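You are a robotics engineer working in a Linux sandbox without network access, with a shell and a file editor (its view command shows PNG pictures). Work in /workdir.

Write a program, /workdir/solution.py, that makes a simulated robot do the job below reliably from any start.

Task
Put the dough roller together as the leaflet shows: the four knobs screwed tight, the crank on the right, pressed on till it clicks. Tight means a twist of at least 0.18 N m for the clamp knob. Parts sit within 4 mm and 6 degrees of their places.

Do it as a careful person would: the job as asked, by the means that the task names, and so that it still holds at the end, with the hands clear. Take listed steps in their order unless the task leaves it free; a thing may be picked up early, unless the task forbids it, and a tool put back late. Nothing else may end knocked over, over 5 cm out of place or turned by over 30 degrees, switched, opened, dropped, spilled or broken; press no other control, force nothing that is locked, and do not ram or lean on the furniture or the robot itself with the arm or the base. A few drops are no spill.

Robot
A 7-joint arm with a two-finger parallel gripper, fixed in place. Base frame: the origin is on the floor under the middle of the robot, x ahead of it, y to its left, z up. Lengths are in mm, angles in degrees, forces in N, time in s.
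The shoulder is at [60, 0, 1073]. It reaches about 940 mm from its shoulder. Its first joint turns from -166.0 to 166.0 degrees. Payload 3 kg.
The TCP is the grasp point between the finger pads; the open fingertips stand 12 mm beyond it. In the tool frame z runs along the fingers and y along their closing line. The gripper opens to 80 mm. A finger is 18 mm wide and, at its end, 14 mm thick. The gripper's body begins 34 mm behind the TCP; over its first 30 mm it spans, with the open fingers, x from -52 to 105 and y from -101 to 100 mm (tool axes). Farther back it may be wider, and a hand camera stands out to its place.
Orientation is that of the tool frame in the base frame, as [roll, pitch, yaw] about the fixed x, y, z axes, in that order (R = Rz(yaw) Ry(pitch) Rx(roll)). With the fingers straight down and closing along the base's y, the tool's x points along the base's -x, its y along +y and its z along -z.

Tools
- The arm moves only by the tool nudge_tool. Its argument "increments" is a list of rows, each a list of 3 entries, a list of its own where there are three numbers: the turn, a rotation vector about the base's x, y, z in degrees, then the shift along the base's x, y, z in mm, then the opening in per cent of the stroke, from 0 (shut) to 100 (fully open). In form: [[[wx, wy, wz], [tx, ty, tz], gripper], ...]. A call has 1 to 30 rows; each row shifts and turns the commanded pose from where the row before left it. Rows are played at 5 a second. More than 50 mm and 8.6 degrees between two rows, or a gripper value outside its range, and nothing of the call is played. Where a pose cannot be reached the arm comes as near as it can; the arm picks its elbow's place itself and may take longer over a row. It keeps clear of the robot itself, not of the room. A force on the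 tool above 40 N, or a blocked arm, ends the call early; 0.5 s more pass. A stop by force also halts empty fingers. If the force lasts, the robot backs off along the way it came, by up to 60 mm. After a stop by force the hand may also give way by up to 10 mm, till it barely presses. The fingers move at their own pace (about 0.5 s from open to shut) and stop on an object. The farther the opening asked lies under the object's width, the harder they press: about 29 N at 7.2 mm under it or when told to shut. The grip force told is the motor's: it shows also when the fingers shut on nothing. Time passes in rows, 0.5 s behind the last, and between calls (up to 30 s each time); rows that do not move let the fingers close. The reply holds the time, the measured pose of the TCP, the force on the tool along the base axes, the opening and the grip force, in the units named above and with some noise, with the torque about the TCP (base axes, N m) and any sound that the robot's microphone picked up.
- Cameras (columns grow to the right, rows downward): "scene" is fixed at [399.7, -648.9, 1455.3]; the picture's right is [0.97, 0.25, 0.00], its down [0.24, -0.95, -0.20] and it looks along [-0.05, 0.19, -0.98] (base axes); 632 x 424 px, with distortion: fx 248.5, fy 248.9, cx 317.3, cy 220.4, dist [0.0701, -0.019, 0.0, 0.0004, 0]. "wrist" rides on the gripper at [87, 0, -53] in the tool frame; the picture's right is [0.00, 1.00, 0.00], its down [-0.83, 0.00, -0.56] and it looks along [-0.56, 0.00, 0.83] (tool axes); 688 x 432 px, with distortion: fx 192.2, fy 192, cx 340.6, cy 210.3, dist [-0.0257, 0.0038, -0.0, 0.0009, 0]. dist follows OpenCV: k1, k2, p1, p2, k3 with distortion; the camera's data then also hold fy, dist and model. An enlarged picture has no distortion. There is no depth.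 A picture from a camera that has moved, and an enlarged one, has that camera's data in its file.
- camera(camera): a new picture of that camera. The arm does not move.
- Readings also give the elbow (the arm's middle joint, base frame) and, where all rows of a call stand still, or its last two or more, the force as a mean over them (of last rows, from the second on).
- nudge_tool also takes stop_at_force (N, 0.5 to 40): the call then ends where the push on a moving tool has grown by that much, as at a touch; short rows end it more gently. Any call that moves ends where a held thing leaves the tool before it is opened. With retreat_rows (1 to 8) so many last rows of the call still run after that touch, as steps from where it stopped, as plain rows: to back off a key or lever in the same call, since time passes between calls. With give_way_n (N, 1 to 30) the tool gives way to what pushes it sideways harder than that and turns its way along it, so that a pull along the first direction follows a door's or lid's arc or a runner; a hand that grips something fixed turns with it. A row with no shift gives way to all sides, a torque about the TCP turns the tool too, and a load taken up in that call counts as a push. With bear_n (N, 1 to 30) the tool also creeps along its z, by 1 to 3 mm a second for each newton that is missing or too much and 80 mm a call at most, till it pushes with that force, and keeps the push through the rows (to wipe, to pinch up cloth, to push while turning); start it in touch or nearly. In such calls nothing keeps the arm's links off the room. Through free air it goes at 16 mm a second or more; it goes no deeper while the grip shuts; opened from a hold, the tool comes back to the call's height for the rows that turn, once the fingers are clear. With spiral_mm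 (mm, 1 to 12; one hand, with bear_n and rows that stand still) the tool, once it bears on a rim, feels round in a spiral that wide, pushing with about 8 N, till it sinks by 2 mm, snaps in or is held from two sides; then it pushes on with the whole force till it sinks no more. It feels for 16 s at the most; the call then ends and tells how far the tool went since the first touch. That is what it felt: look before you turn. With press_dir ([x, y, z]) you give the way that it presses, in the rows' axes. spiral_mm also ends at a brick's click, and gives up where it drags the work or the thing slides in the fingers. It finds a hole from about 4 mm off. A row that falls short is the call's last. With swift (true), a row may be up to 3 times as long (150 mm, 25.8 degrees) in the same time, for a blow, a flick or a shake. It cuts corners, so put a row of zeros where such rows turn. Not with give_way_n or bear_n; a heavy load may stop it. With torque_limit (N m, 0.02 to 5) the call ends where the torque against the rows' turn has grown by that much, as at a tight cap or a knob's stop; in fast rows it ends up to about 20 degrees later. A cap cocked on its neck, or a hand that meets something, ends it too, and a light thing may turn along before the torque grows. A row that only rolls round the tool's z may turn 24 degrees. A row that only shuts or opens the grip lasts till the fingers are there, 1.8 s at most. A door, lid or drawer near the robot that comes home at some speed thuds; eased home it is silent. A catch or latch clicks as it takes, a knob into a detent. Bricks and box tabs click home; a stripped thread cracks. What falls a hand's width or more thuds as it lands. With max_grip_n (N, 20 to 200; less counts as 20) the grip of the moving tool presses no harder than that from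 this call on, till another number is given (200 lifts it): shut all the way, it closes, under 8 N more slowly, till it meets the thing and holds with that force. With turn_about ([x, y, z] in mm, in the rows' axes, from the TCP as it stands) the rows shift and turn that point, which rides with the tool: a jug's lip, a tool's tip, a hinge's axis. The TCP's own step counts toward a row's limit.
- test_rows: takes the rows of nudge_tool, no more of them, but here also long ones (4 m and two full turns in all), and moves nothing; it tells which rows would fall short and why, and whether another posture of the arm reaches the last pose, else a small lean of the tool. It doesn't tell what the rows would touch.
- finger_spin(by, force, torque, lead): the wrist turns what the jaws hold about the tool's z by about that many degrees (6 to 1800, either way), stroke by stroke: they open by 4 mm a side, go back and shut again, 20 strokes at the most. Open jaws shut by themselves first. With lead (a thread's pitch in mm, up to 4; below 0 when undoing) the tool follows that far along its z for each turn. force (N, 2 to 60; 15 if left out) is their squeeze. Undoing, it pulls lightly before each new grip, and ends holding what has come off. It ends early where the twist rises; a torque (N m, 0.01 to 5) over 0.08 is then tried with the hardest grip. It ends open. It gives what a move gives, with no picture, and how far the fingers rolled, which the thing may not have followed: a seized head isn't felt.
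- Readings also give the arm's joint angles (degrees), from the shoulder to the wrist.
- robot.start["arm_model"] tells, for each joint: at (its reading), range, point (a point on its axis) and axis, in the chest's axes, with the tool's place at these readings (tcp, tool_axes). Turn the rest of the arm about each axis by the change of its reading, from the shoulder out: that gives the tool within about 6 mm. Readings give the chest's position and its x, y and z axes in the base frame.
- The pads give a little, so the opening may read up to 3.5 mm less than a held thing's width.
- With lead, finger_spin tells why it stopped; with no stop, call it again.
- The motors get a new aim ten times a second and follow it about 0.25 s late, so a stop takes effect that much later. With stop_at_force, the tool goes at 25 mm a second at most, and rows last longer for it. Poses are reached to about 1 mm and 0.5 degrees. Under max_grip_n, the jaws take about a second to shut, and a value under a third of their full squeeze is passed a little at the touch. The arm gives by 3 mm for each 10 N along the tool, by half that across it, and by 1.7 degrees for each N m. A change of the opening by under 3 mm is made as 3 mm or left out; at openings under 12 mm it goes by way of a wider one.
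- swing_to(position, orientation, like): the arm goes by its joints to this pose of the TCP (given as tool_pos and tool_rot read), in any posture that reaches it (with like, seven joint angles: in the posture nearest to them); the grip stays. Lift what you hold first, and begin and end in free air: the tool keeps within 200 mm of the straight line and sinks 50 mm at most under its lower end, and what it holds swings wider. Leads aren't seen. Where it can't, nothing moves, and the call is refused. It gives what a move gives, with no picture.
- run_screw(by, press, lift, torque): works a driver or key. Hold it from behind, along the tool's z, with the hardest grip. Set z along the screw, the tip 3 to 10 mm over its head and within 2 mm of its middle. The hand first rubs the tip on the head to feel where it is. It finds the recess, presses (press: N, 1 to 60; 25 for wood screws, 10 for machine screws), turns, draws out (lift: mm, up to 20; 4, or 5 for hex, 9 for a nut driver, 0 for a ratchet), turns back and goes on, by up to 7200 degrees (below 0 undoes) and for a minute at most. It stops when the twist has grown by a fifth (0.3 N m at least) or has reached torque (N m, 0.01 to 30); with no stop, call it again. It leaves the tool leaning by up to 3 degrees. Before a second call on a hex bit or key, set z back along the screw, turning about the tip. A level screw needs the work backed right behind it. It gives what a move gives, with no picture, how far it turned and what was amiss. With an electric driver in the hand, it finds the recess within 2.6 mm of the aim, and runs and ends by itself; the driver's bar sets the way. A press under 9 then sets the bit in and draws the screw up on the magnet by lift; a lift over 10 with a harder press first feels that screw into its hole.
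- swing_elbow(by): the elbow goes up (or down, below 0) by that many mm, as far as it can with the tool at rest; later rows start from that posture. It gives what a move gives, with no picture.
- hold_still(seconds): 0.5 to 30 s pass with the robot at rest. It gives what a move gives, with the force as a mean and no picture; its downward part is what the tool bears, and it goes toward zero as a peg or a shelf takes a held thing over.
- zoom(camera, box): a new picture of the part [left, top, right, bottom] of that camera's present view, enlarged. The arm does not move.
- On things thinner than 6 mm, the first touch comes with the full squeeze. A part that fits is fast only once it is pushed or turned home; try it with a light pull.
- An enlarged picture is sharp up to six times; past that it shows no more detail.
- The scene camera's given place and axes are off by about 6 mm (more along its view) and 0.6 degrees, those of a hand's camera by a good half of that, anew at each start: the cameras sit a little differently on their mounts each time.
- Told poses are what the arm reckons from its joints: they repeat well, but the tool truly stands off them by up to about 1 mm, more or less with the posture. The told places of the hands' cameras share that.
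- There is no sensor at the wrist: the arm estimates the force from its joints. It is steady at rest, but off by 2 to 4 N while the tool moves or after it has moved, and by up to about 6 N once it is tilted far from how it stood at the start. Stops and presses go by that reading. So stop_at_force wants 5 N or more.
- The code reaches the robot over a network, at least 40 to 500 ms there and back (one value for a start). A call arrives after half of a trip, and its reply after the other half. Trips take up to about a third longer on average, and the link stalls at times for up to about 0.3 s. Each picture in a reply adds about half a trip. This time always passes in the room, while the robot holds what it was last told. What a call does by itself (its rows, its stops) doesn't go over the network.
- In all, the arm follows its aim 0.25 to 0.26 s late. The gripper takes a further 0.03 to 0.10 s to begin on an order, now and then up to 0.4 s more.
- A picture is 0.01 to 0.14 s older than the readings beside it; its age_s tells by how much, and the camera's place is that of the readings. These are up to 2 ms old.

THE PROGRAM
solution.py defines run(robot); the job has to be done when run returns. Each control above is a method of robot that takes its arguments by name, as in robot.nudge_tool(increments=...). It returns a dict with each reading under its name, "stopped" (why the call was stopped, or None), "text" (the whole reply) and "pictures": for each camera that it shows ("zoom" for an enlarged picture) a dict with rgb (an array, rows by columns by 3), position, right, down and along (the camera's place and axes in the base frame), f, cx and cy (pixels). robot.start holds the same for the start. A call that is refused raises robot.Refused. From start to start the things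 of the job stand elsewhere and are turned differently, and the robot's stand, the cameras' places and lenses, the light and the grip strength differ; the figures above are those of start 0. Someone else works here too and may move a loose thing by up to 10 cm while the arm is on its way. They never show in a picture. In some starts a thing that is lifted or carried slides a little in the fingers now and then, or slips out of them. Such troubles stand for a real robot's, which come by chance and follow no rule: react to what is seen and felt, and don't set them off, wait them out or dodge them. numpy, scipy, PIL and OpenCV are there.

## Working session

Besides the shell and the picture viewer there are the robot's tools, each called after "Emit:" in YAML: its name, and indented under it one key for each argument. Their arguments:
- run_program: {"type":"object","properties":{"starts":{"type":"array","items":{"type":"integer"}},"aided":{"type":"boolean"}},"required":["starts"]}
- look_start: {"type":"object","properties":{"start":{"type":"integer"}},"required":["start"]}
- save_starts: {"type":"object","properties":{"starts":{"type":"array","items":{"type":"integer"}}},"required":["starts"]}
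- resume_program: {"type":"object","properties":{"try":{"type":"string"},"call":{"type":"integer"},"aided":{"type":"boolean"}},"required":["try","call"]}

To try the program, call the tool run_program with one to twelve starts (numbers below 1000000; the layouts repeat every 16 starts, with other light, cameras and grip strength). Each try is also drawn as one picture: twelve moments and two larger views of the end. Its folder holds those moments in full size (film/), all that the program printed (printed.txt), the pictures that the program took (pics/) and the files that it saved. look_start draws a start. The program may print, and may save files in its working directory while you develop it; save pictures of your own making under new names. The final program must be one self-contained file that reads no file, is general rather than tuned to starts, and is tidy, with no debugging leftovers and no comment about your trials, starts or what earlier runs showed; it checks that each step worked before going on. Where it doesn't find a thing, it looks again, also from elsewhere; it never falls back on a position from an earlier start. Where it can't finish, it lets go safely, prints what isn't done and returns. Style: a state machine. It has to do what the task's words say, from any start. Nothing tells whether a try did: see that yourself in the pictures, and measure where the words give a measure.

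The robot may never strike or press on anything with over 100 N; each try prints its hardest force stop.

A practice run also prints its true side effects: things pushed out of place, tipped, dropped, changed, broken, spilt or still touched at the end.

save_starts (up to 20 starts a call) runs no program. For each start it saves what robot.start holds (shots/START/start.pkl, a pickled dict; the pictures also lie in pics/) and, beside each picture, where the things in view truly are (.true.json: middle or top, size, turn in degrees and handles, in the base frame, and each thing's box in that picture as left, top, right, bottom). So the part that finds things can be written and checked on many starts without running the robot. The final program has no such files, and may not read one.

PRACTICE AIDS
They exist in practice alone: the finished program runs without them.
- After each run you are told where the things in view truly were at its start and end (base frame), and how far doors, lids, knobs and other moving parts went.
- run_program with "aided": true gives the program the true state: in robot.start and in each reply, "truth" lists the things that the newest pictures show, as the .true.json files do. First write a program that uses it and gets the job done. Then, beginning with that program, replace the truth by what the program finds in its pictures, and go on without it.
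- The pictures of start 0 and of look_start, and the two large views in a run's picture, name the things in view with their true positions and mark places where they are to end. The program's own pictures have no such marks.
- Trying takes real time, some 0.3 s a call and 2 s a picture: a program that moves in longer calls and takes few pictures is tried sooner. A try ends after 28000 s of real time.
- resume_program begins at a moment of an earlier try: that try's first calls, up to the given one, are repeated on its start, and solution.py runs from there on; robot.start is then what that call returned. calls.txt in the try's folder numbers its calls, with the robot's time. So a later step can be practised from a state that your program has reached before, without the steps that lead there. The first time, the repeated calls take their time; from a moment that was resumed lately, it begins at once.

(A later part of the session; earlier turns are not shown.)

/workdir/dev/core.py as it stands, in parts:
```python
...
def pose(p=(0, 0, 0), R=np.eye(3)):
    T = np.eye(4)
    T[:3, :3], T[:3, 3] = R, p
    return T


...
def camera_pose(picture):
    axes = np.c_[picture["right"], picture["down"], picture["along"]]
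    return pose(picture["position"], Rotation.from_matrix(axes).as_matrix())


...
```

Emit:
run_program:
  starts: [16,17,18,19,20,21,22,23]
  aided: true

```text
start 16: the program ran to its end; ended at 66 s after 60 calls; force stops 0; side effects: none; picture: runs/010_start16/film.png
truly, at the start (base frame, mm): roller frame middle [440.0, -440.0, 812.0], turned -34.0 degrees; drive roller middle [698.0, -292.0, 768.0], turned -124.0 degrees; plain roller middle [735.0, -221.0, 768.0], turned -124.0 degrees; tall bearing block middle [345.0, -602.0, 769.0], turned 80.0 degrees; top bearing block middle [274.0, -528.0, 758.0], turned -141.0 degrees; tall bearing block middle [352.0, -728.0, 769.0], turned 115.0 degrees; top bearing block middle [225.0, -552.0, 758.0], turned -105.0 degrees; clamp knob middle [197.0, -602.0, 758.0], turned -135.0 degrees; clamp knob middle [159.0, -640.0, 758.0], turned -135.0 degrees; clamp knob middle [273.0, -651.0, 758.0], turned -180.0 degrees; clamp knob middle [200.0, -681.0, 758.0], turned -135.0 degrees; crank middle [241.0, -718.0, 759.0], turned 149.0 degrees; parts board middle [283.0, -651.0, 751.0], turned -135.0 degrees
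truly, at the end (base frame, mm): roller frame middle [440.0, -440.0, 812.0], turned -34.0 degrees; drive roller middle [698.0, -292.0, 768.0], turned -124.0 degrees; plain roller middle [735.0, -221.0, 768.0], turned -124.0 degrees; tall bearing block middle [345.0, -602.0, 769.0], turned 80.0 degrees; top bearing block middle [274.0, -528.0, 758.0], turned -141.0 degrees; tall bearing block middle [352.0, -728.0, 769.0], turned 115.0 degrees; top bearing block middle [225.0, -552.0, 758.0], turned -105.0 degrees; clamp knob middle [197.0, -602.0, 758.0], turned -135.0 degrees; clamp knob middle [159.0, -640.0, 758.0], turned -135.0 degrees; clamp knob middle [273.0, -651.0, 758.0], turned -180.0 degrees; clamp knob middle [200.0, -681.0, 758.0], turned -135.0 degrees; crank middle [241.0, -718.0, 759.0], turned 149.0 degrees; parts board middle [283.0, -651.0, 751.0], turned -135.0 degrees
truly, parts that move: kitchen light switch slides from 0 (shut) to 4 (open) mm: -0 at the start, -0 to -0 on the way, -0 at the end

start 17: the program ran to its end; ended at 67 s after 60 calls; force stops 0; side effects: none; picture: runs/010_start17/film.png
truly, at the start (base frame, mm): roller frame middle [153.0, 430.0, 812.0], turned -19.0 degrees; drive roller middle [-148.0, 499.0, 768.0], turned 15.0 degrees; plain roller middle [-223.0, 470.0, 768.0], turned 15.0 degrees; tall bearing block middle [388.0, 593.0, 761.0], turned 84.0 degrees; top bearing block middle [443.0, 505.0, 758.0], turned 25.0 degrees; tall bearing block middle [338.0, 481.0, 769.0], turned 143.0 degrees; top bearing block middle [384.0, 381.0, 758.0], turned 167.0 degrees; clamp knob middle [446.0, 358.0, 758.0], turned 4.0 degrees; clamp knob middle [513.0, 341.0, 758.0], turned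 -72.0 degrees; clamp knob middle [438.0, 431.0, 758.0], turned -95.0 degrees; clamp knob middle [496.0, 420.0, 758.0], turned 4.0 degrees; crank middle [532.0, 549.0, 752.0], turned 135.0 degrees; roller cradle middle [-188.0, 490.0, 747.0], turned 15.0 degrees
truly, at the end (base frame, mm): roller frame middle [153.0, 430.0, 812.0], turned -19.0 degrees; drive roller middle [-148.0, 499.0, 768.0], turned 15.0 degrees; plain roller middle [-223.0, 470.0, 768.0], turned 15.0 degrees; tall bearing block middle [388.0, 593.0, 761.0], turned 84.0 degrees; top bearing block middle [443.0, 505.0, 758.0], turned 25.0 degrees; tall bearing block middle [338.0, 481.0, 769.0], turned 143.0 degrees; top bearing block middle [384.0, 381.0, 758.0], turned 167.0 degrees; clamp knob middle [446.0, 358.0, 758.0], turned 4.0 degrees; clamp knob middle [513.0, 341.0, 758.0], turned -72.0 degrees; clamp knob middle [438.0, 431.0, 758.0], turned -95.0 degrees; clamp knob middle [496.0, 420.0, 758.0], turned 4.0 degrees; crank middle [532.0, 549.0, 752.0], turned 135.0 degrees; parts board middle [413.0, 451.0, 751.0], turned 4.0 degrees
truly, parts that move: kitchen light switch slides from 0 (shut) to 4 (open) mm: -0 at the start, -0 to -0 on the way, -0 at the end

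start 18: the program ran to its end; ended at 87 s after 64 calls; force stops 0; side effects: none; picture: runs/010_start18/film.png
truly, at the start (base frame, mm): roller frame middle [440.0, 429.0, 812.0], turned -48.0 degrees; drive roller middle [312.0, 633.0, 768.0], turned -42.0 degrees; plain roller middle [246.0, 679.0, 768.0], turned -42.0 degrees; tall bearing block middle [745.0, 264.0, 769.0], turned -44.0 degrees; top bearing block middle [587.0, 262.0, 758.0], turned -45.0 degrees; tall bearing block middle [774.0, 368.0, 766.0], turned -15.0 degrees; top bearing block middle [645.0, 327.0, 758.0], turned -95.0 degrees; clamp knob middle [640.0, 134.0, 758.0], turned -126.0 degrees; clamp knob middle [708.0, 130.0, 758.0], turned -91.0 degrees; clamp knob middle [699.0, 283.0, 758.0], turned -82.0 degrees; clamp knob middle [759.0, 147.0, 750.0], turned 48.0 degrees; crank middle [808.0, 252.0, 759.0], turned -127.0 degrees; parts board middle [686.0, 248.0, 751.0], turned -45.0 degrees
truly, at the end (base frame, mm): roller frame middle [440.0, 429.0, 812.0], turned -48.0 degrees; drive roller middle [312.0, 633.0, 768.0], turned -42.0 degrees; plain roller middle [246.0, 679.0, 768.0], turned -42.0 degrees; tall bearing block middle [745.0, 264.0, 769.0], turned -44.0 degrees; top bearing block middle [587.0, 262.0, 758.0], turned -45.0 degrees; tall bearing block middle [774.0, 368.0, 766.0], turned -15.0 degrees; top bearing block middle [645.0, 327.0, 758.0], turned -95.0 degrees; clamp knob middle [640.0, 134.0, 758.0], turned -126.0 degrees; clamp knob middle [708.0, 130.0, 758.0], turned -91.0 degrees; clamp knob middle [699.0, 283.0, 758.0], turned -82.0 degrees; clamp knob middle [759.0, 147.0, 750.0], turned 48.0 degrees; crank middle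 [808.0, 252.0, 759.0], turned -127.0 degrees; parts board middle [686.0, 248.0, 751.0], turned -45.0 degrees
truly, parts that move: kitchen light switch slides from 0 (shut) to 4 (open) mm: -0 at the start, -0 to -0 on the way, -0 at the end

start 19: the program ran to its end; ended at 69 s after 62 calls; force stops 0; side effects: none; picture: runs/010_start19/film.png
truly, at the start (base frame, mm): roller frame middle [559.0, 29.0, 812.0], turned 114.0 degrees; drive roller middle [601.0, 306.0, 768.0], turned -86.0 degrees; plain roller middle [586.0, 386.0, 768.0], turned -86.0 degrees; tall bearing block middle [761.0, -219.0, 765.0], turned 142.0 degrees; top bearing block middle [550.0, -180.0, 758.0], turned -90.0 degrees; tall bearing block middle [701.0, -295.0, 769.0], turned 83.0 degrees; top bearing block middle [570.0, -239.0, 758.0], turned -75.0 degrees; clamp knob middle [515.0, -286.0, 758.0], turned -90.0 degrees; clamp knob middle [515.0, -340.0, 758.0], turned -90.0 degrees; clamp knob middle [573.0, -286.0, 758.0], turned -90.0 degrees; clamp knob middle [573.0, -340.0, 758.0], turned -90.0 degrees; crank middle [727.0, -359.0, 755.0], turned -122.0 degrees; parts board middle [610.0, -260.0, 751.0], turned -90.0 degrees
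truly, at the end (base frame, mm): roller frame middle [559.0, 29.0, 812.0], turned 114.0 degrees; drive roller middle [601.0, 306.0, 768.0], turned -86.0 degrees; plain roller middle [586.0, 386.0, 768.0], turned -86.0 degrees; tall bearing block middle [761.0, -219.0, 765.0], turned 142.0 degrees; top bearing block middle [550.0, -180.0, 758.0], turned -90.0 degrees; tall bearing block middle [701.0, -295.0, 769.0], turned 83.0 degrees; top bearing block middle [570.0, -239.0, 758.0], turned -75.0 degrees; clamp knob middle [515.0, -286.0, 758.0], turned -90.0 degrees; clamp knob middle [515.0, -340.0, 758.0], turned -90.0 degrees; clamp knob middle [573.0, -286.0, 758.0], turned -90.0 degrees; clamp knob middle [573.0, -340.0, 758.0], turned -90.0 degrees; crank middle [727.0, -359.0, 755.0], turned -122.0 degrees; parts board middle [610.0, -260.0, 751.0], turned -90.0 degrees
truly, parts that move: kitchen light switch slides from 0 (shut) to 4 (open) mm: -0 at the start, -0 to -0 on the way, -0 at the end

start 20: the program ran to its end; ended at 71 s after 64 calls; force stops 0; side effects: none; picture: runs/010_start20/film.png
truly, at the start (base frame, mm): roller frame middle [359.0, 354.0, 812.0], turned -49.0 degrees; drive roller middle [185.0, 587.0, 768.0], turned -55.0 degrees; plain roller middle [132.0, 648.0, 768.0], turned -55.0 degrees; tall bearing block middle [575.0, 250.0, 769.0], turned 70.0 degrees; top bearing block middle [478.0, 228.0, 758.0], turned -41.0 degrees; tall bearing block middle [652.0, 319.0, 769.0], turned -164.0 degrees; top bearing block middle [520.0, 192.0, 758.0], turned -41.0 degrees; clamp knob middle [544.0, 121.0, 758.0], turned -40.0 degrees; clamp knob middle [577.0, 97.0, 758.0], turned -41.0 degrees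; clamp knob middle [586.0, 172.0, 758.0], turned -124.0 degrees; clamp knob middle [661.0, 168.0, 758.0], turned 45.0 degrees; crank middle [674.0, 204.0, 757.0], turned -12.0 degrees; parts board middle [578.0, 221.0, 751.0], turned -41.0 degrees
truly, at the end (base frame, mm): roller frame middle [359.0, 354.0, 812.0], turned -49.0 degrees; drive roller middle [185.0, 587.0, 768.0], turned -55.0 degrees; plain roller middle [132.0, 648.0, 768.0], turned -55.0 degrees; tall bearing block middle [575.0, 250.0, 769.0], turned 70.0 degrees; top bearing block middle [478.0, 228.0, 758.0], turned -41.0 degrees; tall bearing block middle [652.0, 319.0, 769.0], turned -164.0 degrees; top bearing block middle [520.0, 192.0, 758.0], turned -41.0 degrees; clamp knob middle [544.0, 121.0, 758.0], turned -40.0 degrees; clamp knob middle [577.0, 97.0, 758.0], turned -41.0 degrees; clamp knob middle [586.0, 172.0, 758.0], turned -124.0 degrees; clamp knob middle [661.0, 168.0, 758.0], turned 45.0 degrees; crank middle [674.0, 204.0, 757.0], turned -12.0 degrees; parts board middle [578.0, 221.0, 751.0], turned -41.0 degrees
truly, parts that move: kitchen light switch slides from 0 (shut) to 4 (open) mm: -0 at the start, -0 to -0 on the way, -0 at the end

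start 21: the program ran to its end; ended at 68 s after 64 calls; force stops 0; side effects: none; picture: runs/010_start21/film.png
truly, at the start (base frame, mm): roller frame middle [620.0, -30.0, 812.0], turned -97.0 degrees; drive roller middle [595.0, 193.0, 768.0], turned -82.0 degrees; plain roller middle [574.0, 271.0, 768.0], turned -82.0 degrees; tall bearing block middle [697.0, -266.0, 769.0], turned -95.0 degrees; top bearing block middle [556.0, -296.0, 758.0], turned -82.0 degrees; tall bearing block middle [658.0, -377.0, 769.0], turned 33.0 degrees; top bearing block middle [618.0, -267.0, 758.0], turned -176.0 degrees; clamp knob middle [509.0, -350.0, 758.0], turned 3.0 degrees; clamp knob middle [515.0, -440.0, 758.0], turned -90.0 degrees; clamp knob middle [573.0, -386.0, 758.0], turned -90.0 degrees; clamp knob middle [625.0, -454.0, 758.0], turned 33.0 degrees; crank middle [720.0, -443.0, 756.0], turned -121.0 degrees; parts board middle [610.0, -360.0, 751.0], turned -90.0 degrees
truly, at the end (base frame, mm): roller frame middle [620.0, -30.0, 812.0], turned -97.0 degrees; drive roller middle [595.0, 193.0, 768.0], turned -82.0 degrees; plain roller middle [574.0, 271.0, 768.0], turned -82.0 degrees; tall bearing block middle [697.0, -266.0, 769.0], turned -95.0 degrees; top bearing block middle [556.0, -296.0, 758.0], turned -82.0 degrees; tall bearing block middle [658.0, -377.0, 769.0], turned 33.0 degrees; top bearing block middle [618.0, -267.0, 758.0], turned -176.0 degrees; clamp knob middle [509.0, -350.0, 758.0], turned 3.0 degrees; clamp knob middle [515.0, -440.0, 758.0], turned -90.0 degrees; clamp knob middle [573.0, -386.0, 758.0], turned -90.0 degrees; clamp knob middle [625.0, -454.0, 758.0], turned 33.0 degrees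; crank middle [720.0, -443.0, 756.0], turned -121.0 degrees; parts board middle [610.0, -360.0, 751.0], turned -90.0 degrees

start 22: the program ran to its end; ended at 77 s after 62 calls; force stops 0; side effects: none; picture: runs/010_start22/film.png
truly, at the start (base frame, mm): roller frame middle [460.0, -390.0, 812.0], turned -158.0 degrees; drive roller middle [670.0, -260.0, 768.0], turned -133.0 degrees; plain roller middle [717.0, -195.0, 768.0], turned -133.0 degrees; tall bearing block middle [240.0, -657.0, 769.0], turned 40.0 degrees; top bearing block middle [290.0, -530.0, 758.0], turned -96.0 degrees; tall bearing block middle [327.0, -752.0, 765.0], turned 90.0 degrees; top bearing block middle [223.0, -555.0, 758.0], turned -135.0 degrees; clamp knob middle [162.0, -566.0, 758.0], turned -135.0 degrees; clamp knob middle [114.0, -610.0, 758.0], turned -56.0 degrees; clamp knob middle [289.0, -637.0, 758.0], turned 106.0 degrees; clamp knob middle [165.0, -646.0, 758.0], turned -135.0 degrees; crank middle [235.0, -709.0, 784.0], turned -45.0 degrees; roller cradle middle [698.0, -231.0, 747.0], turned -132.0 degrees
truly, at the end (base frame, mm): roller frame middle [460.0, -390.0, 812.0], turned -158.0 degrees; drive roller middle [670.0, -260.0, 768.0], turned -133.0 degrees; plain roller middle [717.0, -195.0, 768.0], turned -133.0 degrees; tall bearing block middle [240.0, -657.0, 769.0], turned 40.0 degrees; top bearing block middle [290.0, -530.0, 758.0], turned -96.0 degrees; tall bearing block middle [327.0, -752.0, 765.0], turned 90.0 degrees; top bearing block middle [223.0, -555.0, 758.0], turned -135.0 degrees; clamp knob middle [162.0, -566.0, 758.0], turned -135.0 degrees; clamp knob middle [114.0, -610.0, 758.0],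 turned -56.0 degrees; clamp knob middle [289.0, -637.0, 758.0], turned 106.0 degrees; clamp knob middle [165.0, -646.0, 758.0], turned -135.0 degrees; crank middle [235.0, -709.0, 784.0], turned -45.0 degrees; parts board middle [247.0, -615.0, 751.0], turned -135.0 degrees

start 23: the program ran to its end; ended at 76 s after 64 calls; force stops 0; side effects: none; picture: runs/010_start23/film.png
truly, at the start (base frame, mm): roller frame middle [519.0, -430.0, 812.0], turned 51.0 degrees; drive roller middle [735.0, -265.0, 768.0], turned -140.0 degrees; plain roller middle [790.0, -206.0, 768.0], turned -140.0 degrees; tall bearing block middle [421.0, -605.0, 769.0], turned -56.0 degrees; top bearing block middle [368.0, -552.0, 758.0], turned -135.0 degrees; tall bearing block middle [488.0, -748.0, 748.0], turned -136.0 degrees; top bearing block middle [329.0, -590.0, 758.0], turned -135.0 degrees; clamp knob middle [268.0, -602.0, 758.0], turned -135.0 degrees; clamp knob middle [202.0, -638.0, 758.0], turned -16.0 degrees; clamp knob middle [309.0, -643.0, 758.0], turned -135.0 degrees; clamp knob middle [237.0, -707.0, 750.0], turned -57.0 degrees; crank middle [301.0, -778.0, 752.0], turned -11.0 degrees; roller cradle middle [766.0, -239.0, 747.0], turned -140.0 degrees
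truly, at the end (base frame, mm): roller frame middle [519.0, -430.0, 812.0], turned 51.0 degrees; drive roller middle [735.0, -265.0, 768.0], turned -140.0 degrees; tall bearing block middle [421.0, -605.0, 769.0], turned -56.0 degrees; top bearing block middle [368.0, -552.0, 758.0], turned -135.0 degrees; tall bearing block middle [488.0, -748.0, 748.0], turned -136.0 degrees; top bearing block middle [329.0, -590.0, 758.0], turned -135.0 degrees; clamp knob middle [268.0, -602.0, 758.0], turned -135.0 degrees; clamp knob middle [202.0, -638.0, 758.0], turned -16.0 degrees; clamp knob middle [309.0, -643.0, 758.0], turned -135.0 degrees; clamp knob middle [237.0, -707.0, 750.0], turned -57.0 degrees; crank middle [301.0, -778.0, 752.0], turned -11.0 degrees; parts board middle [354.0, -651.0, 751.0], turned -135.0 degrees
```

Emit:
run_program:
  starts: [24,25,26,27,28,29,30,31]
  aided: true

```text
start 24: the program ran to its end; ended at 99 s after 66 calls; force stops 0; side effects: none; picture: runs/011_start24/film.png
truly, at the start (base frame, mm): roller frame middle [127.0, 584.0, 812.0], turned 164.0 degrees; drive roller middle [-100.0, 591.0, 768.0], turned -12.0 degrees; plain roller middle [-180.0, 599.0, 768.0], turned -12.0 degrees; tall bearing block middle [485.0, 716.0, 769.0], turned -155.0 degrees; top bearing block middle [377.0, 496.0, 758.0], turned -166.0 degrees; tall bearing block middle [372.0, 676.0, 769.0], turned -65.0 degrees; top bearing block middle [412.0, 581.0, 758.0], turned 63.0 degrees; clamp knob middle [481.0, 505.0, 758.0], turned -2.0 degrees; clamp knob middle [535.0, 504.0, 758.0], turned -2.0 degrees; clamp knob middle [490.0, 607.0, 758.0], turned 81.0 degrees; clamp knob middle [537.0, 562.0, 758.0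], turned -2.0 degrees; crank middle [551.0, 675.0, 755.0], turned -100.0 degrees; roller cradle middle [-140.0, 600.0, 747.0], turned -12.0 degrees
truly, at the end (base frame, mm): roller frame middle [127.0, 584.0, 812.0], turned 164.0 degrees; drive roller middle [-100.0, 591.0, 768.0], turned -12.0 degrees; plain roller middle [-180.0, 599.0, 768.0], turned -12.0 degrees; tall bearing block middle [485.0, 716.0, 769.0], turned -155.0 degrees; top bearing block middle [377.0, 496.0, 758.0], turned -166.0 degrees; tall bearing block middle [372.0, 676.0, 769.0], turned -65.0 degrees; top bearing block middle [412.0, 581.0, 758.0], turned 63.0 degrees; clamp knob middle [481.0, 505.0, 758.0], turned -2.0 degrees; clamp knob middle [535.0, 504.0, 758.0], turned -2.0 degrees; clamp knob middle [490.0, 607.0, 758.0], turned 81.0 degrees; clamp knob middle [537.0, 562.0, 758.0], turned -2.0 degrees; crank middle [551.0, 675.0, 755.0], turned -100.0 degrees; parts board middle [458.0, 601.0, 751.0], turned -2.0 degrees
truly, parts that move: kitchen light switch slides from 0 (shut) to 4 (open) mm: -0 at the start, -0 to -0 on the way, -0 at the end

start 25: the program ran to its end; ended at 89 s after 64 calls; force stops 0; side effects: none; picture: runs/011_start25/film.png
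truly, at the start (base frame, mm): roller frame middle [348.0, -435.0, 812.0], turned 19.0 degrees; drive roller middle [591.0, -337.0, 768.0], turned -130.0 degrees; plain roller middle [635.0, -270.0, 768.0], turned -130.0 degrees; tall bearing block middle [271.0, -667.0, 769.0], turned -133.0 degrees; top bearing block middle [183.0, -586.0, 758.0], turned -133.0 degrees; tall bearing block middle [195.0, -711.0, 769.0], turned -138.0 degrees; top bearing block middle [291.0, -762.0, 756.0], turned 92.0 degrees; clamp knob middle [124.0, -611.0, 758.0], turned -138.0 degrees; clamp knob middle [48.0, -679.0, 758.0], turned -133.0 degrees; clamp knob middle [128.0, -679.0, 758.0], turned -133.0 degrees; clamp knob middle [99.0, -718.0, 758.0], turned -171.0 degrees; crank middle [163.0, -779.0, 784.0], turned -43.0 degrees; roller cradle middle [618.0, -307.0, 747.0], turned -130.0 degrees
truly, at the end (base frame, mm): roller frame middle [348.0, -435.0, 812.0], turned 19.0 degrees; drive roller middle [591.0, -337.0, 768.0], turned -130.0 degrees; plain roller middle [635.0, -270.0, 768.0], turned -130.0 degrees; tall bearing block middle [271.0, -667.0, 769.0], turned -133.0 degrees; top bearing block middle [183.0, -586.0, 758.0], turned -133.0 degrees; tall bearing block middle [195.0, -711.0, 769.0], turned -138.0 degrees; top bearing block middle [291.0, -762.0, 756.0], turned 92.0 degrees; clamp knob middle [124.0, -611.0, 758.0], turned -138.0 degrees; clamp knob middle [48.0, -679.0, 758.0], turned -133.0 degrees; clamp knob middle [128.0, -679.0, 758.0], turned -133.0 degrees; clamp knob middle [99.0, -718.0, 758.0], turned -171.0 degrees; crank middle [163.0, -779.0, 784.0], turned -43.0 degrees; parts board middle [172.0, -685.0, 751.0], turned -133.0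 degrees
truly, parts that move: kitchen light switch slides from 0 (shut) to 4 (open) mm: -0 at the start, -0 to -0 on the way, -0 at the end

start 26: the program ran to its end; ended at 81 s after 66 calls; force stops 0; side effects: none; picture: runs/011_start26/film.png
truly, at the start (base frame, mm): roller frame middle [347.0, 467.0, 812.0], turned -50.0 degrees; drive roller middle [177.0, 647.0, 768.0], turned -54.0 degrees; plain roller middle [123.0, 706.0, 768.0], turned -54.0 degrees; tall bearing block middle [567.0, 317.0, 769.0], turned -22.0 degrees; top bearing block middle [445.0, 262.0, 758.0], turned -45.0 degrees; tall bearing block middle [609.0, 390.0, 761.0], turned 56.0 degrees; top bearing block middle [464.0, 228.0, 758.0], turned 142.0 degrees; clamp knob middle [481.0, 170.0, 758.0], turned -49.0 degrees; clamp knob middle [534.0, 124.0, 758.0], turned -45.0 degrees; clamp knob middle [588.0, 245.0, 758.0], turned 126.0 degrees; clamp knob middle [661.0, 181.0, 750.0], turned -45.0 degrees; crank middle [638.0, 235.0, 784.0], turned 45.0 degrees; roller cradle middle [154.0, 680.0, 747.0], turned -54.0 degrees
truly, at the end (base frame, mm): roller frame middle [347.0, 467.0, 812.0], turned -50.0 degrees; drive roller middle [177.0, 647.0, 768.0], turned -54.0 degrees; plain roller middle [123.0, 706.0, 768.0], turned -54.0 degrees; tall bearing block middle [567.0, 317.0, 769.0], turned -22.0 degrees; top bearing block middle [445.0, 262.0, 758.0], turned -45.0 degrees; tall bearing block middle [609.0, 390.0, 761.0], turned 56.0 degrees; top bearing block middle [464.0, 228.0, 758.0], turned 142.0 degrees; clamp knob middle [481.0, 170.0, 758.0], turned -49.0 degrees; clamp knob middle [534.0, 124.0, 758.0], turned -45.0 degrees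; clamp knob middle [588.0, 245.0, 758.0], turned 126.0 degrees; clamp knob middle [661.0, 181.0, 750.0], turned -45.0 degrees; crank middle [638.0, 235.0, 784.0], turned 45.0 degrees; parts board middle [544.0, 248.0, 751.0], turned -45.0 degrees
truly, parts that move: kitchen light switch slides from 0 (shut) to 4 (open) mm: -0 at the start, -0 to -0 on the way, -0 at the end

start 27: the program ran to its end; ended at 78 s after 60 calls; force stops 0; side effects: none; picture: runs/011_start27/film.png
truly, at the start (base frame, mm): roller frame middle [242.0, 550.0, 812.0], turned 20.0 degrees; drive roller middle [101.0, 817.0, 768.0], turned -29.0 degrees; plain roller middle [27.0, 847.0, 768.0], turned -29.0 degrees; tall bearing block middle [476.0, 515.0, 769.0], turned -9.0 degrees; top bearing block middle [375.0, 403.0, 758.0], turned -45.0 degrees; tall bearing block middle [498.0, 449.0, 769.0], turned -45.0 degrees; top bearing block middle [448.0, 383.0, 758.0], turned 83.0 degrees; clamp knob middle [425.0, 303.0, 758.0], turned -45.0 degrees; clamp knob middle [483.0, 288.0, 758.0], turned 127.0 degrees; clamp knob middle [524.0, 404.0, 758.0], turned -19.0 degrees; clamp knob middle [594.0, 328.0, 750.0], turned -145.0 degrees; crank middle [613.0, 411.0, 759.0], turned 131.0 degrees
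truly, at the end (base frame, mm): roller frame middle [242.0, 550.0, 812.0], turned 20.0 degrees; drive roller middle [101.0, 817.0, 768.0], turned -29.0 degrees; plain roller middle [27.0, 847.0, 768.0], turned -29.0 degrees; tall bearing block middle [476.0, 515.0, 769.0], turned -9.0 degrees; top bearing block middle [375.0, 403.0, 758.0], turned -45.0 degrees; tall bearing block middle [498.0, 449.0, 769.0], turned -45.0 degrees; top bearing block middle [448.0, 383.0, 758.0], turned 83.0 degrees; clamp knob middle [425.0, 303.0, 758.0], turned -45.0 degrees; clamp knob middle [483.0, 288.0, 758.0], turned 127.0 degrees; clamp knob middle [524.0, 404.0, 758.0], turned -19.0 degrees; clamp knob middle [594.0, 328.0, 750.0], turned -145.0 degrees; crank middle [613.0, 411.0, 759.0], turned 131.0 degrees; parts board middle [474.0, 389.0, 751.0], turned -45.0 degrees

start 28: the program ran to its end; ended at 75 s after 68 calls; force stops 0; side effects: none; picture: runs/011_start28/film.png
truly, at the start (base frame, mm): roller frame middle [383.0, 530.0, 812.0], turned -34.0 degrees; drive roller middle [231.0, 684.0, 768.0], turned -41.0 degrees; plain roller middle [165.0, 730.0, 768.0], turned -41.0 degrees; tall bearing block middle [684.0, 457.0, 761.0], turned 41.0 degrees; top bearing block middle [493.0, 282.0, 758.0], turned -38.0 degrees; tall bearing block middle [675.0, 364.0, 769.0], turned -100.0 degrees; top bearing block middle [602.0, 430.0, 758.0], turned -66.0 degrees; clamp knob middle [583.0, 263.0, 758.0], turned -35.0 degrees; clamp knob middle [651.0, 175.0, 750.0], turned -7.0 degrees; clamp knob middle [576.0, 326.0, 758.0], turned 83.0 degrees; clamp knob middle [650.0, 252.0, 758.0], turned 43.0 degrees; crank middle [745.0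, 281.0, 756.0], turned -117.0 degrees
truly, at the end (base frame, mm): roller frame middle [383.0, 530.0, 812.0], turned -34.0 degrees; drive roller middle [231.0, 684.0, 768.0], turned -41.0 degrees; plain roller middle [165.0, 730.0, 768.0], turned -41.0 degrees; tall bearing block middle [684.0, 457.0, 761.0], turned 41.0 degrees; top bearing block middle [493.0, 282.0, 758.0], turned -38.0 degrees; tall bearing block middle [675.0, 364.0, 769.0], turned -100.0 degrees; top bearing block middle [602.0, 430.0, 758.0], turned -66.0 degrees; clamp knob middle [583.0, 263.0, 758.0], turned -35.0 degrees; clamp knob middle [651.0, 175.0, 750.0], turned -7.0 degrees; clamp knob middle [657.0, 316.0, 758.0], turned 86.0 degrees; clamp knob middle [650.0, 252.0, 758.0], turned 43.0 degrees; crank middle [745.0, 281.0, 756.0], turned -117.0 degrees; parts board middle [615.0, 318.0, 751.0], turned -45.0 degrees
truly, parts that move: kitchen light switch slides from 0 (shut) to 4 (open) mm: -0 at the start, -0 to -0 on the way, -0 at the end

start 29: the program ran to its end; ended at 60 s after 63 calls; force stops 0; side effects: none; picture: runs/011_start29/film.png
truly, at the start (base frame, mm): roller frame middle [22.0, 550.0, 812.0], turned 19.0 degrees; drive roller middle [-218.0, 567.0, 768.0], turned 10.0 degrees; plain roller middle [-295.0, 544.0, 768.0], turned 10.0 degrees; tall bearing block middle [333.0, 589.0, 769.0], turned -116.0 degrees; top bearing block middle [280.0, 500.0, 758.0], turned 0.0 degrees; tall bearing block middle [368.0, 677.0, 769.0], turned 140.0 degrees; top bearing block middle [331.0, 448.0, 758.0], turned 7.0 degrees; clamp knob middle [412.0, 461.0, 758.0], turned 70.0 degrees; clamp knob middle [474.0, 454.0,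 751.0], turned 132.0 degrees; clamp knob middle [335.0, 518.0, 758.0], turned -79.0 degrees; clamp knob middle [455.0, 530.0, 758.0], turned 110.0 degrees; crank middle [461.0, 604.0, 755.0], turned -76.0 degrees; parts board middle [360.0, 560.0, 751.0], turned 0.0 degrees
truly, at the end (base frame, mm): roller frame middle [22.0, 550.0, 812.0], turned 19.0 degrees; drive roller middle [-218.0, 567.0, 768.0], turned 10.0 degrees; plain roller middle [-295.0, 544.0, 768.0], turned 10.0 degrees; tall bearing block middle [333.0, 589.0, 769.0], turned -116.0 degrees; top bearing block middle [280.0, 500.0, 758.0], turned 0.0 degrees; tall bearing block middle [368.0, 677.0, 769.0], turned 140.0 degrees; top bearing block middle [331.0, 448.0, 758.0], turned 7.0 degrees; clamp knob middle [412.0, 461.0, 758.0], turned 70.0 degrees; clamp knob middle [474.0, 454.0, 751.0], turned 132.0 degrees; clamp knob middle [335.0, 518.0, 758.0], turned -79.0 degrees; clamp knob middle [455.0, 530.0, 758.0], turned 110.0 degrees; crank middle [461.0, 604.0, 755.0], turned -76.0 degrees; parts board middle [360.0, 560.0, 751.0], turned 0.0 degrees
refused it found no way there; nothing moved

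start 30: the program ran to its end; ended at 63 s after 56 calls; force stops 0; side effects: none; picture: runs/011_start30/film.png
truly, at the start (base frame, mm): roller frame middle [292.0, 405.0, 812.0], turned -44.0 degrees; drive roller middle [161.0, 588.0, 768.0], turned -64.0 degrees; plain roller middle [118.0, 656.0, 768.0], turned -64.0 degrees; tall bearing block middle [530.0, 276.0, 769.0], turned -45.0 degrees; top bearing block middle [637.0, 303.0, 750.0], turned 71.0 degrees; tall bearing block middle [569.0, 237.0, 769.0], turned -45.0 degrees; top bearing block middle [435.0, 199.0, 758.0], turned 126.0 degrees; clamp knob middle [496.0, 91.0, 758.0], turned -45.0 degrees; clamp knob middle [534.0, 53.0, 758.0], turned -45.0 degrees; clamp knob middle [537.0, 132.0, 758.0], turned -45.0 degrees; clamp knob middle [608.0, 69.0, 750.0], turned 65.0 degrees; crank middle [614.0, 150.0, 759.0], turned -76.0 degrees; roller cradle middle [144.0, 625.0, 747.0], turned -64.0 degrees
truly, at the end (base frame, mm): roller frame middle [292.0, 405.0, 812.0], turned -44.0 degrees; drive roller middle [161.0, 588.0, 768.0], turned -64.0 degrees; plain roller middle [118.0, 656.0, 768.0], turned -64.0 degrees; tall bearing block middle [530.0, 276.0, 769.0], turned -45.0 degrees; top bearing block middle [637.0, 303.0, 750.0], turned 71.0 degrees; tall bearing block middle [569.0, 237.0, 769.0], turned -45.0 degrees; top bearing block middle [435.0, 199.0, 758.0], turned 126.0 degrees; clamp knob middle [496.0, 91.0, 758.0], turned -45.0 degrees; clamp knob middle [534.0, 53.0, 758.0], turned -45.0 degrees; clamp knob middle [537.0, 132.0, 758.0], turned -45.0 degrees; clamp knob middle [608.0, 69.0, 750.0], turned 65.0 degrees; crank middle [614.0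, 150.0, 759.0], turned -76.0 degrees; parts board middle [544.0, 177.0, 751.0], turned -45.0 degrees

start 31: the program ran to its end; ended at 82 s after 66 calls; force stops 0; side effects: none; picture: runs/011_start31/film.png
truly, at the start (base frame, mm): roller frame middle [362.0, 421.0, 812.0], turned -28.0 degrees; drive roller middle [202.0, 636.0, 768.0], turned -44.0 degrees; plain roller middle [138.0, 684.0, 768.0], turned -44.0 degrees; tall bearing block middle [592.0, 335.0, 769.0], turned -70.0 degrees; top bearing block middle [498.0, 265.0, 758.0], turned -124.0 degrees; tall bearing block middle [704.0, 307.0, 748.0], turned -126.0 degrees; top bearing block middle [520.0, 187.0, 758.0], turned -45.0 degrees; clamp knob middle [531.0, 127.0, 758.0], turned -45.0 degrees; clamp knob middle [569.0, 88.0, 758.0], turned -45.0 degrees; clamp knob middle [572.0, 168.0, 758.0], turned -45.0 degrees; clamp knob middle [626.0, 145.0, 758.0], turned 12.0 degrees; crank middle [747.0, 205.0, 752.0], turned 88.0 degrees; roller cradle middle [173.0, 664.0, 747.0], turned -44.0 degrees
truly, at the end (base frame, mm): roller frame middle [362.0, 421.0, 812.0], turned -28.0 degrees; drive roller middle [202.0, 636.0, 768.0], turned -44.0 degrees; plain roller middle [138.0, 684.0, 768.0], turned -44.0 degrees; tall bearing block middle [592.0, 335.0, 769.0], turned -70.0 degrees; top bearing block middle [498.0, 265.0, 758.0], turned -124.0 degrees; tall bearing block middle [704.0, 307.0, 748.0], turned -126.0 degrees; top bearing block middle [520.0, 187.0, 758.0], turned -45.0 degrees; clamp knob middle [531.0, 127.0, 758.0], turned -45.0 degrees; clamp knob middle [569.0, 88.0, 758.0], turned -45.0 degrees; clamp knob middle [572.0, 168.0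, 758.0], turned -45.0 degrees; clamp knob middle [626.0, 145.0, 758.0], turned 12.0 degrees; crank middle [747.0, 205.0, 752.0], turned 88.0 degrees; parts board middle [580.0, 212.0, 751.0], turned -45.0 degrees
```

```bash
cd /workdir && cat > dev/data.py <<'E'
import sys,glob,pickle
sys.path.insert(0,'/workdir/dev'); sys.path.insert(0,'/workdir')
from xlib import *
def load(k):
    return pickle.load(open(sorted(glob.glob(f'/workdir/runs/01[01]_start{k}/log.pkl'))[-1],'rb'))
def things(D):
    out={}
    for t in [D['start']['truth']]+[e['truth'] for e in D['log'] if 'truth' in e]:
        t=t.get('things',t) if isinstance(t,dict) else t
        for x in t: out[(x['name'],tuple(x['centre']))]=x
    return list(out.values())
def grid(ims,cols,w,name):
    ims=[cv2.resize(i,(w,int(w*0.63)),interpolation=cv2.INTER_AREA) for i in ims]
    ims=[i if i.ndim==3 else cv2.cvtColor(i,cv2.COLOR_GRAY2BGR) for i in ims]
    while len(ims)%cols: ims.append(0*ims[0])
    cv2.imwrite('/workdir/pics/'+name,np.vstack([np.hstack(ims[i:i+cols]) for i in range(0,len(ims),cols)]))
E
python3 - <<'E'
import sys; sys.path.insert(0,'dev')
from data import *
ims=[]
for k in range(16,32):
    D=load(k); print(k,''.join(e['tag'][0] for e in D['log']))
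    ims.append([e for e in D['log'] if e['tag']=='survey'][1]['pic']['rgb'][...,::-1])
grid(ims,4,480,'m.png')
E
```

```text
16 sssscccccnnnncnncnnncncnc
17 ssssccccnnncnncncncncncnn
18 sssscccccnnncncnncncnncncnc
19 sssscccccnnncncnnncncncnnc
20 sssscccccnnnncncncncncnncnc
21 sssscccccnnncnncncncncncnnc
22 sssscccccnnncncncncncncnnn
23 sssscccccnnncncncnncncncncn
24 sssscccccnnnncncncncncncncnc
25 sssscccccnnncncnncncncncnnc
26 sssscccccnnncncnncncncncncnc
27 sssscccccnnnncncnncnncncn
28 sssscccccnnncncncncncncncncnc
29 sssscccccnnncncnncncnncnnc
30 sssscccccnnnnnnncncnnnc
31 sssscccccnnncncncncncncncncn
```

View /workdir/pics/m.png

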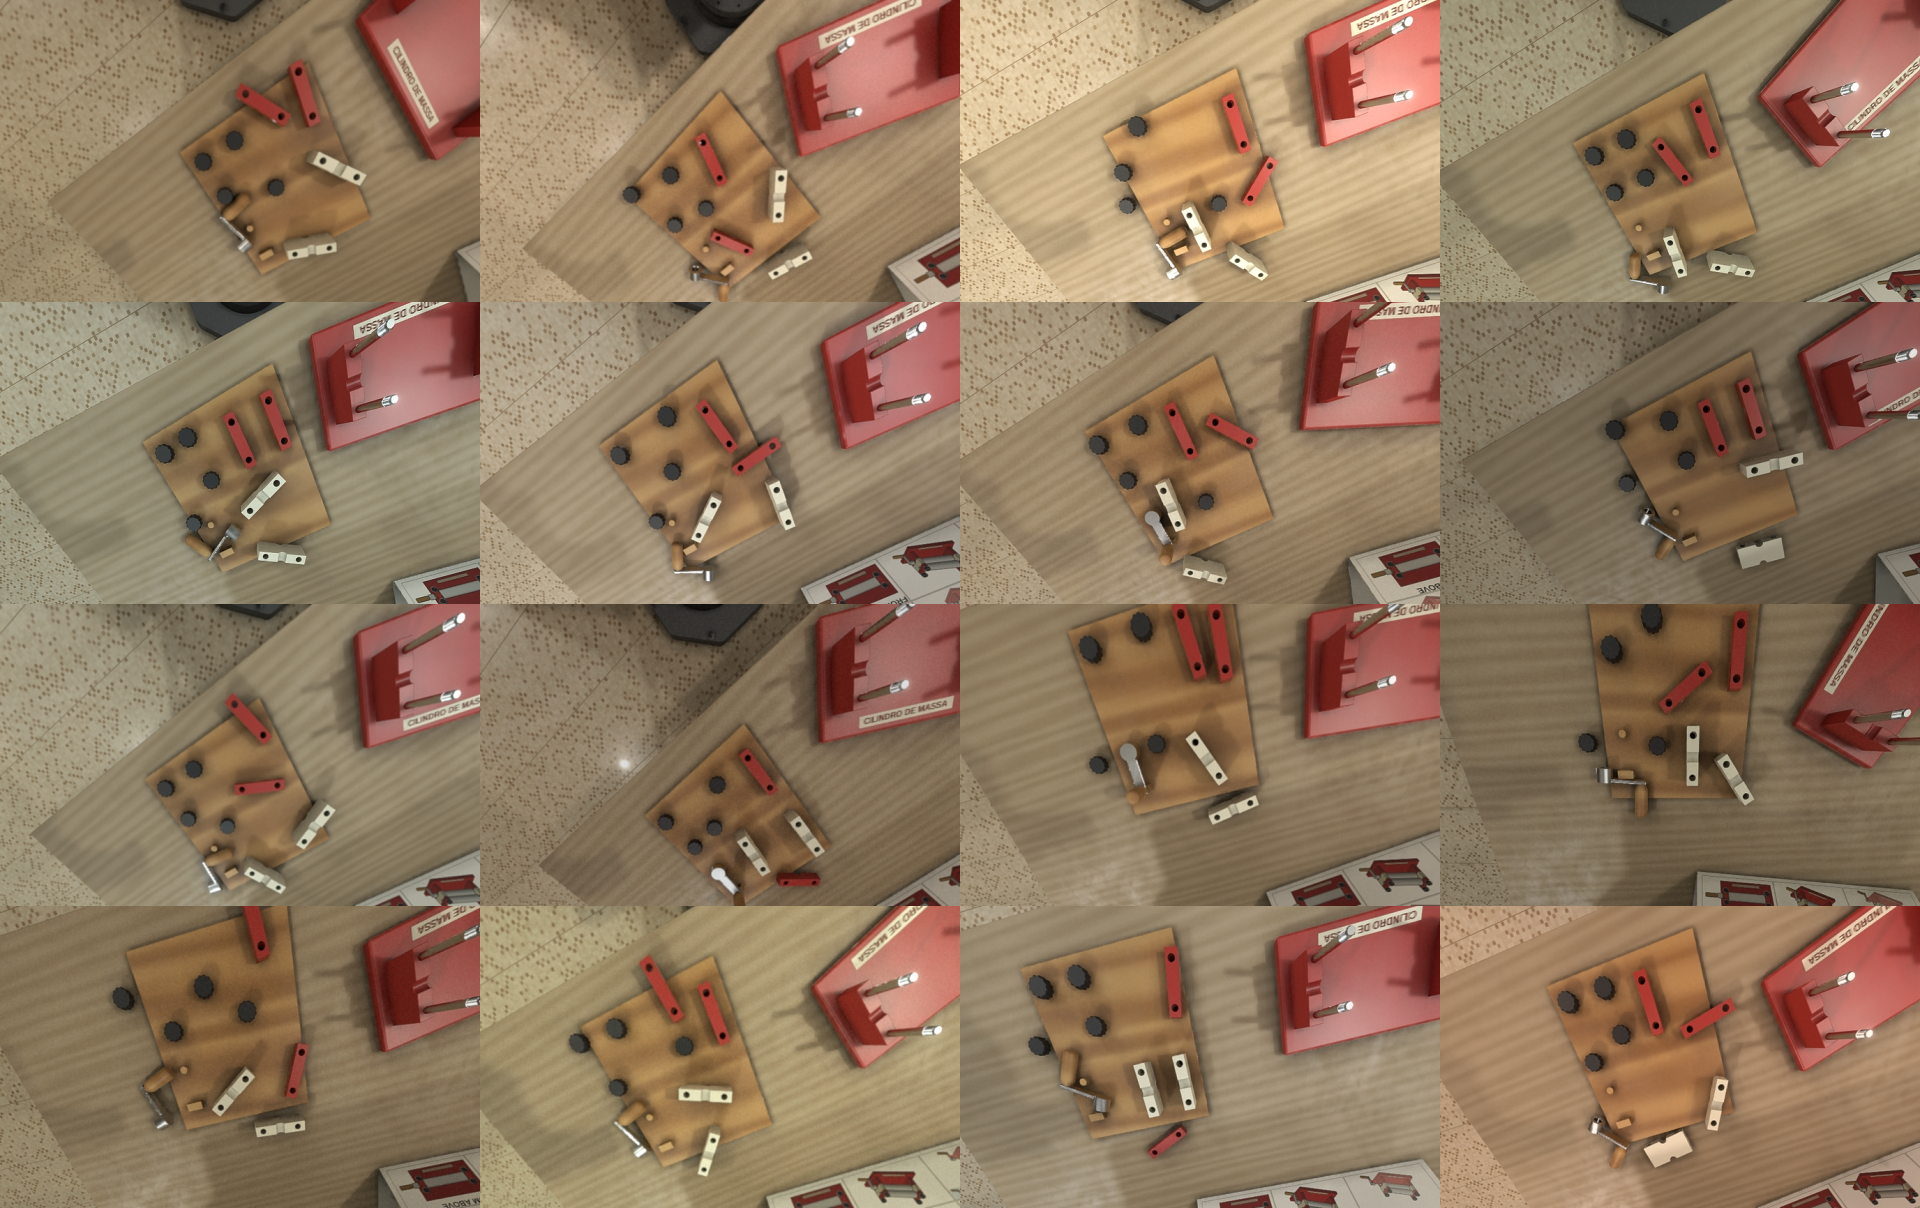

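```bash
cd /workdir && python3 - <<'E'
import sys; sys.path.insert(0,'dev')
from data import *
for k in list(range(16,32)):
    D=load(k); s=D['start']; p=s['pictures']['wrist']
    tool=pose(s['tool_pos'],Rotation.from_euler('xyz',s['tool_rot'],degrees=True).as_matrix())
    M=inv(tool)@camera_pose(p)
    e=[e for e in D['log'] if e['tag']=='survey'][1]
    print(k,M[:3,3],M[:3,2],M[:3,0],p['rgb'].shape,p['f'],p['cx'],p['cy'],p['dist'][:2],p['model'],e['box'],e['pic']['rgb'].shape,e['pic']['f'],e['pic']['cx'],e['pic']['cy'],s['pictures']['scene']['rgb'].shape)
for k in range(16):
    s=pickle.load(open(f'shots/{k}/start.pkl','rb')); p=s['pictures']['wrist']
    tool=pose(s['tool_pos'],Rotation.from_euler('xyz',s['tool_rot'],degrees=True).as_matrix())
    M=inv(tool)@camera_pose(p); print(k,M[:3,3],M[:3,2],p['rgb'].shape,p['f'],p['dist'][:2],tool[:3,3],s['tool_rot'])
E
```

```text
16 [ 86.3   -1.11 -53.1 ] [-0.56 -0.    0.83] [0. 1. 0.] (432, 688, 3) 192.2 340.6 210.3 [-0.03  0.  ] radial [151, 16, 530, 255] (433, 688, 3) 335.0 345.4 353.0 (424, 632, 3)
17 [ 86.2   -0.66 -53.3 ] [-0.56  0.    0.83] [0. 1. 0.] (432, 688, 3) 192.2 340.6 210.3 [-0.03  0.  ] radial [152, 18, 530, 255] (433, 688, 3) 336.8 344.5 351.8 (424, 632, 3)
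18 [ 86.3  -1.3 -53.3] [-0.56  0.    0.83] [0. 1. 0.] (432, 688, 3) 192.2 340.6 210.3 [-0.03  0.  ] radial [151, 19, 529, 256] (433, 688, 3) 336.8 346.3 350.0 (424, 632, 3)
19 [ 86.5  -0.9 -53.3] [-0.56 -0.    0.83] [-0.  1.  0.] (432, 688, 3) 192.2 340.6 210.3 [-0.03  0.  ] radial [151, 16, 531, 255] (433, 688, 3) 334.8 344.5 352.9 (424, 632, 3)
20 [ 86.1   -1.34 -53.3 ] [-0.56  0.    0.83] [ 0.  1. -0.] (432, 688, 3) 192.2 340.6 210.3 [-0.03  0.  ] radial [152, 17, 530, 254] (433, 688, 3) 336.7 344.6 353.6 (424, 632, 3)
21 [ 86.79  -0.95 -52.95] [-0.56  0.    0.83] [0. 1. 0.] (432, 688, 3) 192.2 340.6 210.3 [-0.03  0.  ] radial [150, 17, 530, 256] (433, 688, 3) 334.8 346.4 351.1 (424, 632, 3)
22 [ 86.4   -1.13 -52.96] [-0.56  0.    0.83] [-0.  1. -0.] (432, 688, 3) 192.2 340.6 210.3 [-0.03  0.  ] radial [153, 18, 531, 255] (433, 688, 3) 336.8 342.7 351.9 (424, 632, 3)
23 [ 86.39  -1.2  -53.15] [-0.56  0.    0.83] [0. 1. 0.] (432, 688, 3) 192.2 340.6 210.3 [-0.03  0.  ] radial [162, 41, 523, 268] (433, 688, 3) 354.0 341.4 323.8 (424, 632, 3)
24 [ 86.01  -1.06 -53.35] [-0.56  0.    0.83] [0. 1. 0.] (432, 688, 3) 192.2 340.6 210.3 [-0.03  0.  ] radial [150, 17, 531, 256] (433, 688, 3) 334.0 345.5 350.8 (424, 632, 3)
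25 [ 86.2  -0.9 -53.4] [-0.56  0.    0.83] [-0.  1. -0.] (432, 688, 3) 192.2 340.6 210.3 [-0.03  0.  ] radial [153, 18, 531, 255] (433, 688, 3) 336.8 342.7 351.9 (424, 632, 3)
26 [ 86.2   -1.14 -53.2 ] [-0.56  0.    0.83] [-0.  1. -0.] (432, 688, 3) 192.2 340.6 210.3 [-0.03  0.  ] radial [153, 20, 529, 257] (433, 688, 3) 338.2 344.5 348.8 (424, 632, 3)
27 [ 86.39  -1.11 -53.35] [-0.56  0.    0.83] [-0.  1. -0.] (432, 688, 3) 192.2 340.6 210.3 [-0.03  0.  ] radial [152, 19, 530, 256] (433, 688, 3) 336.8 344.5 350.0 (424, 632, 3)
28 [ 86.5  -1.1 -53.3] [-0.56 -0.    0.83] [-0.  1.  0.] (432, 688, 3) 192.2 340.6 210.3 [-0.03  0.  ] radial [154, 18, 532, 255] (433, 688, 3) 336.8 340.9 351.8 (424, 632, 3)
29 [ 86.39  -0.79 -53.05] [-0.56  0.    0.83] [-0.  1. -0.] (432, 688, 3) 192.2 340.6 210.3 [-0.03  0.  ] radial [152, 18, 530, 255] (433, 688, 3) 336.8 344.5 351.8 (424, 632, 3)
30 [ 86.2  -1.1 -53.4] [-0.56  0.    0.83] [-0.  1. -0.] (432, 688, 3) 192.2 340.6 210.3 [-0.03  0.  ] radial [151, 19, 528, 256] (433, 688, 3) 337.7 347.3 350.3 (424, 632, 3)
31 [ 86.4  -1.  -53.2] [-0.56  0.    0.83] [ 0.  1. -0.] (432, 688, 3) 192.2 340.6 210.3 [-0.03  0.  ] radial [151, 18, 529, 256] (433, 688, 3) 336.5 346.4 350.8 (424, 632, 3)
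0 [ 86.5  -1.1 -52.9] [-0.56  0.    0.83] (432, 688, 3) 192.2 [-0.03  0.  ] [ 115.6 -432.3 1042.7] [-180.0, 0.0, -180.0]
1 [ 86.3  -1.4 -53. ] [-0.56  0.    0.83] (432, 688, 3) 192.2 [-0.03  0.  ] [ 180.9  485.9 1005.3] [-180.0, 0.0, -180.0]
2 [ 86.5  -1.  -53. ] [-0.56 -0.    0.83] (432, 688, 3) 192.2 [-0.03  0.  ] [ 392.6  209.3 1049. ] [180.0, 0.0, 180.0]
3 [ 86.4   -0.97 -53.05] [-0.56  0.    0.83] (432, 688, 3) 192.2 [-0.03  0.  ] [ 402.6   79.6 1066.7] [179.8, 0.1, 179.7]
4 [ 86.41  -1.1  -53.35] [-0.56 -0.    0.83] (432, 688, 3) 192.2 [-0.03  0.  ] [ 477.1   88.6 1040.6] [-180.0, 0.1, -180.0]
5 [ 84.5   -1.06 -51.1 ] [-0.56 -0.    0.83] (432, 688, 3) 192.2 [-0.03  0.  ] [ 430.  -197.4 1002.9] [179.9, 0.0, -179.9]
6 [ 86.3   -1.35 -53.2 ] [-0.56  0.    0.83] (432, 688, 3) 192.2 [-0.03  0.  ] [ 240.  -354.  1076.2] [-180.0, 0.0, 179.9]
7 [ 86.4  -1.1 -53.3] [-0.56 -0.    0.83] (432, 688, 3) 192.2 [-0.03  0.  ] [ 323.7 -263.9 1021.7] [180.0, 0.0, -180.0]
8 [ 86.1   -0.95 -53.5 ] [-0.56 -0.    0.83] (432, 688, 3) 192.2 [-0.03  0.  ] [ 481.6  205.3 1081.7] [180.0, 0.0, 179.9]
9 [ 86.4  -1.3 -53.6] [-0.56  0.    0.83] (432, 688, 3) 192.2 [-0.03  0.  ] [ -45.7 -433.7 1044.7] [180.0, 0.0, 180.0]
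10 [ 86.19  -1.4  -53.05] [-0.56  0.    0.83] (432, 688, 3) 192.2 [-0.03  0.  ] [ 551.2   27.2 1057.3] [180.0, -0.1, 180.0]
11 [ 86.3  -1.  -53.1] [-0.56 -0.    0.83] (432, 688, 3) 192.2 [-0.03  0.  ] [ -30.7  483.8 1080.7] [180.0, 0.0, -180.0]
12 [ 86.3  -1.2 -52.9] [-0.56 -0.    0.83] (432, 688, 3) 192.2 [-0.03  0.  ] [ 441.8  108.7 1008.1] [180.0, 0.0, -179.8]
13 [ 86.4   -0.85 -53.1 ] [-0.56  0.    0.83] (432, 688, 3) 192.2 [-0.03  0.  ] [ 485.7  204.8 1052.4] [180.0, 0.0, 179.9]
14 [ 86.5  -1.  -53.1] [-0.56 -0.    0.83] (432, 688, 3) 192.2 [-0.03  0.  ] [ 183.1  419.5 1073. ] [-180.0, 0.0, 180.0]
15 [ 86.39  -0.84 -53.05] [-0.56  0.    0.83] (432, 688, 3) 192.2 [-0.03  0.  ] [ 188.7  324.1 1048.4] [-179.9, -0.1, 179.9]
```

```bash
cd /workdir && cat > dev/t_col0.py <<'E'
from data import *
def chroma(rgb):
    L=np.log(cv2.GaussianBlur(rgb.astype(np.float32),(0,0),1.0)+6)
    return L[...,0]-L[...,1],L[...,1]-L[...,2],L.mean(2)
ims=[]
for k in (18,23,27,31):
    D=load(k)
    es=[e for e in D['log'] if e['tag']=='survey']
    for e in (es[1],es[2]):
        rgb=e['pic']['rgb']; a,b,l=chroma(rgb)
        a0,b0,l0=np.median(a),np.median(b),np.median(l)
        ims+= [rgb[...,::-1],np.clip(128+(a-a0)*400,0,255).astype(np.uint8),np.clip(128+(b-b0)*400,0,255).astype(np.uint8)]
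grid(ims,6,320,'m.png')
E
python3 dev/t_col0.py
```

```text
(no output)
```

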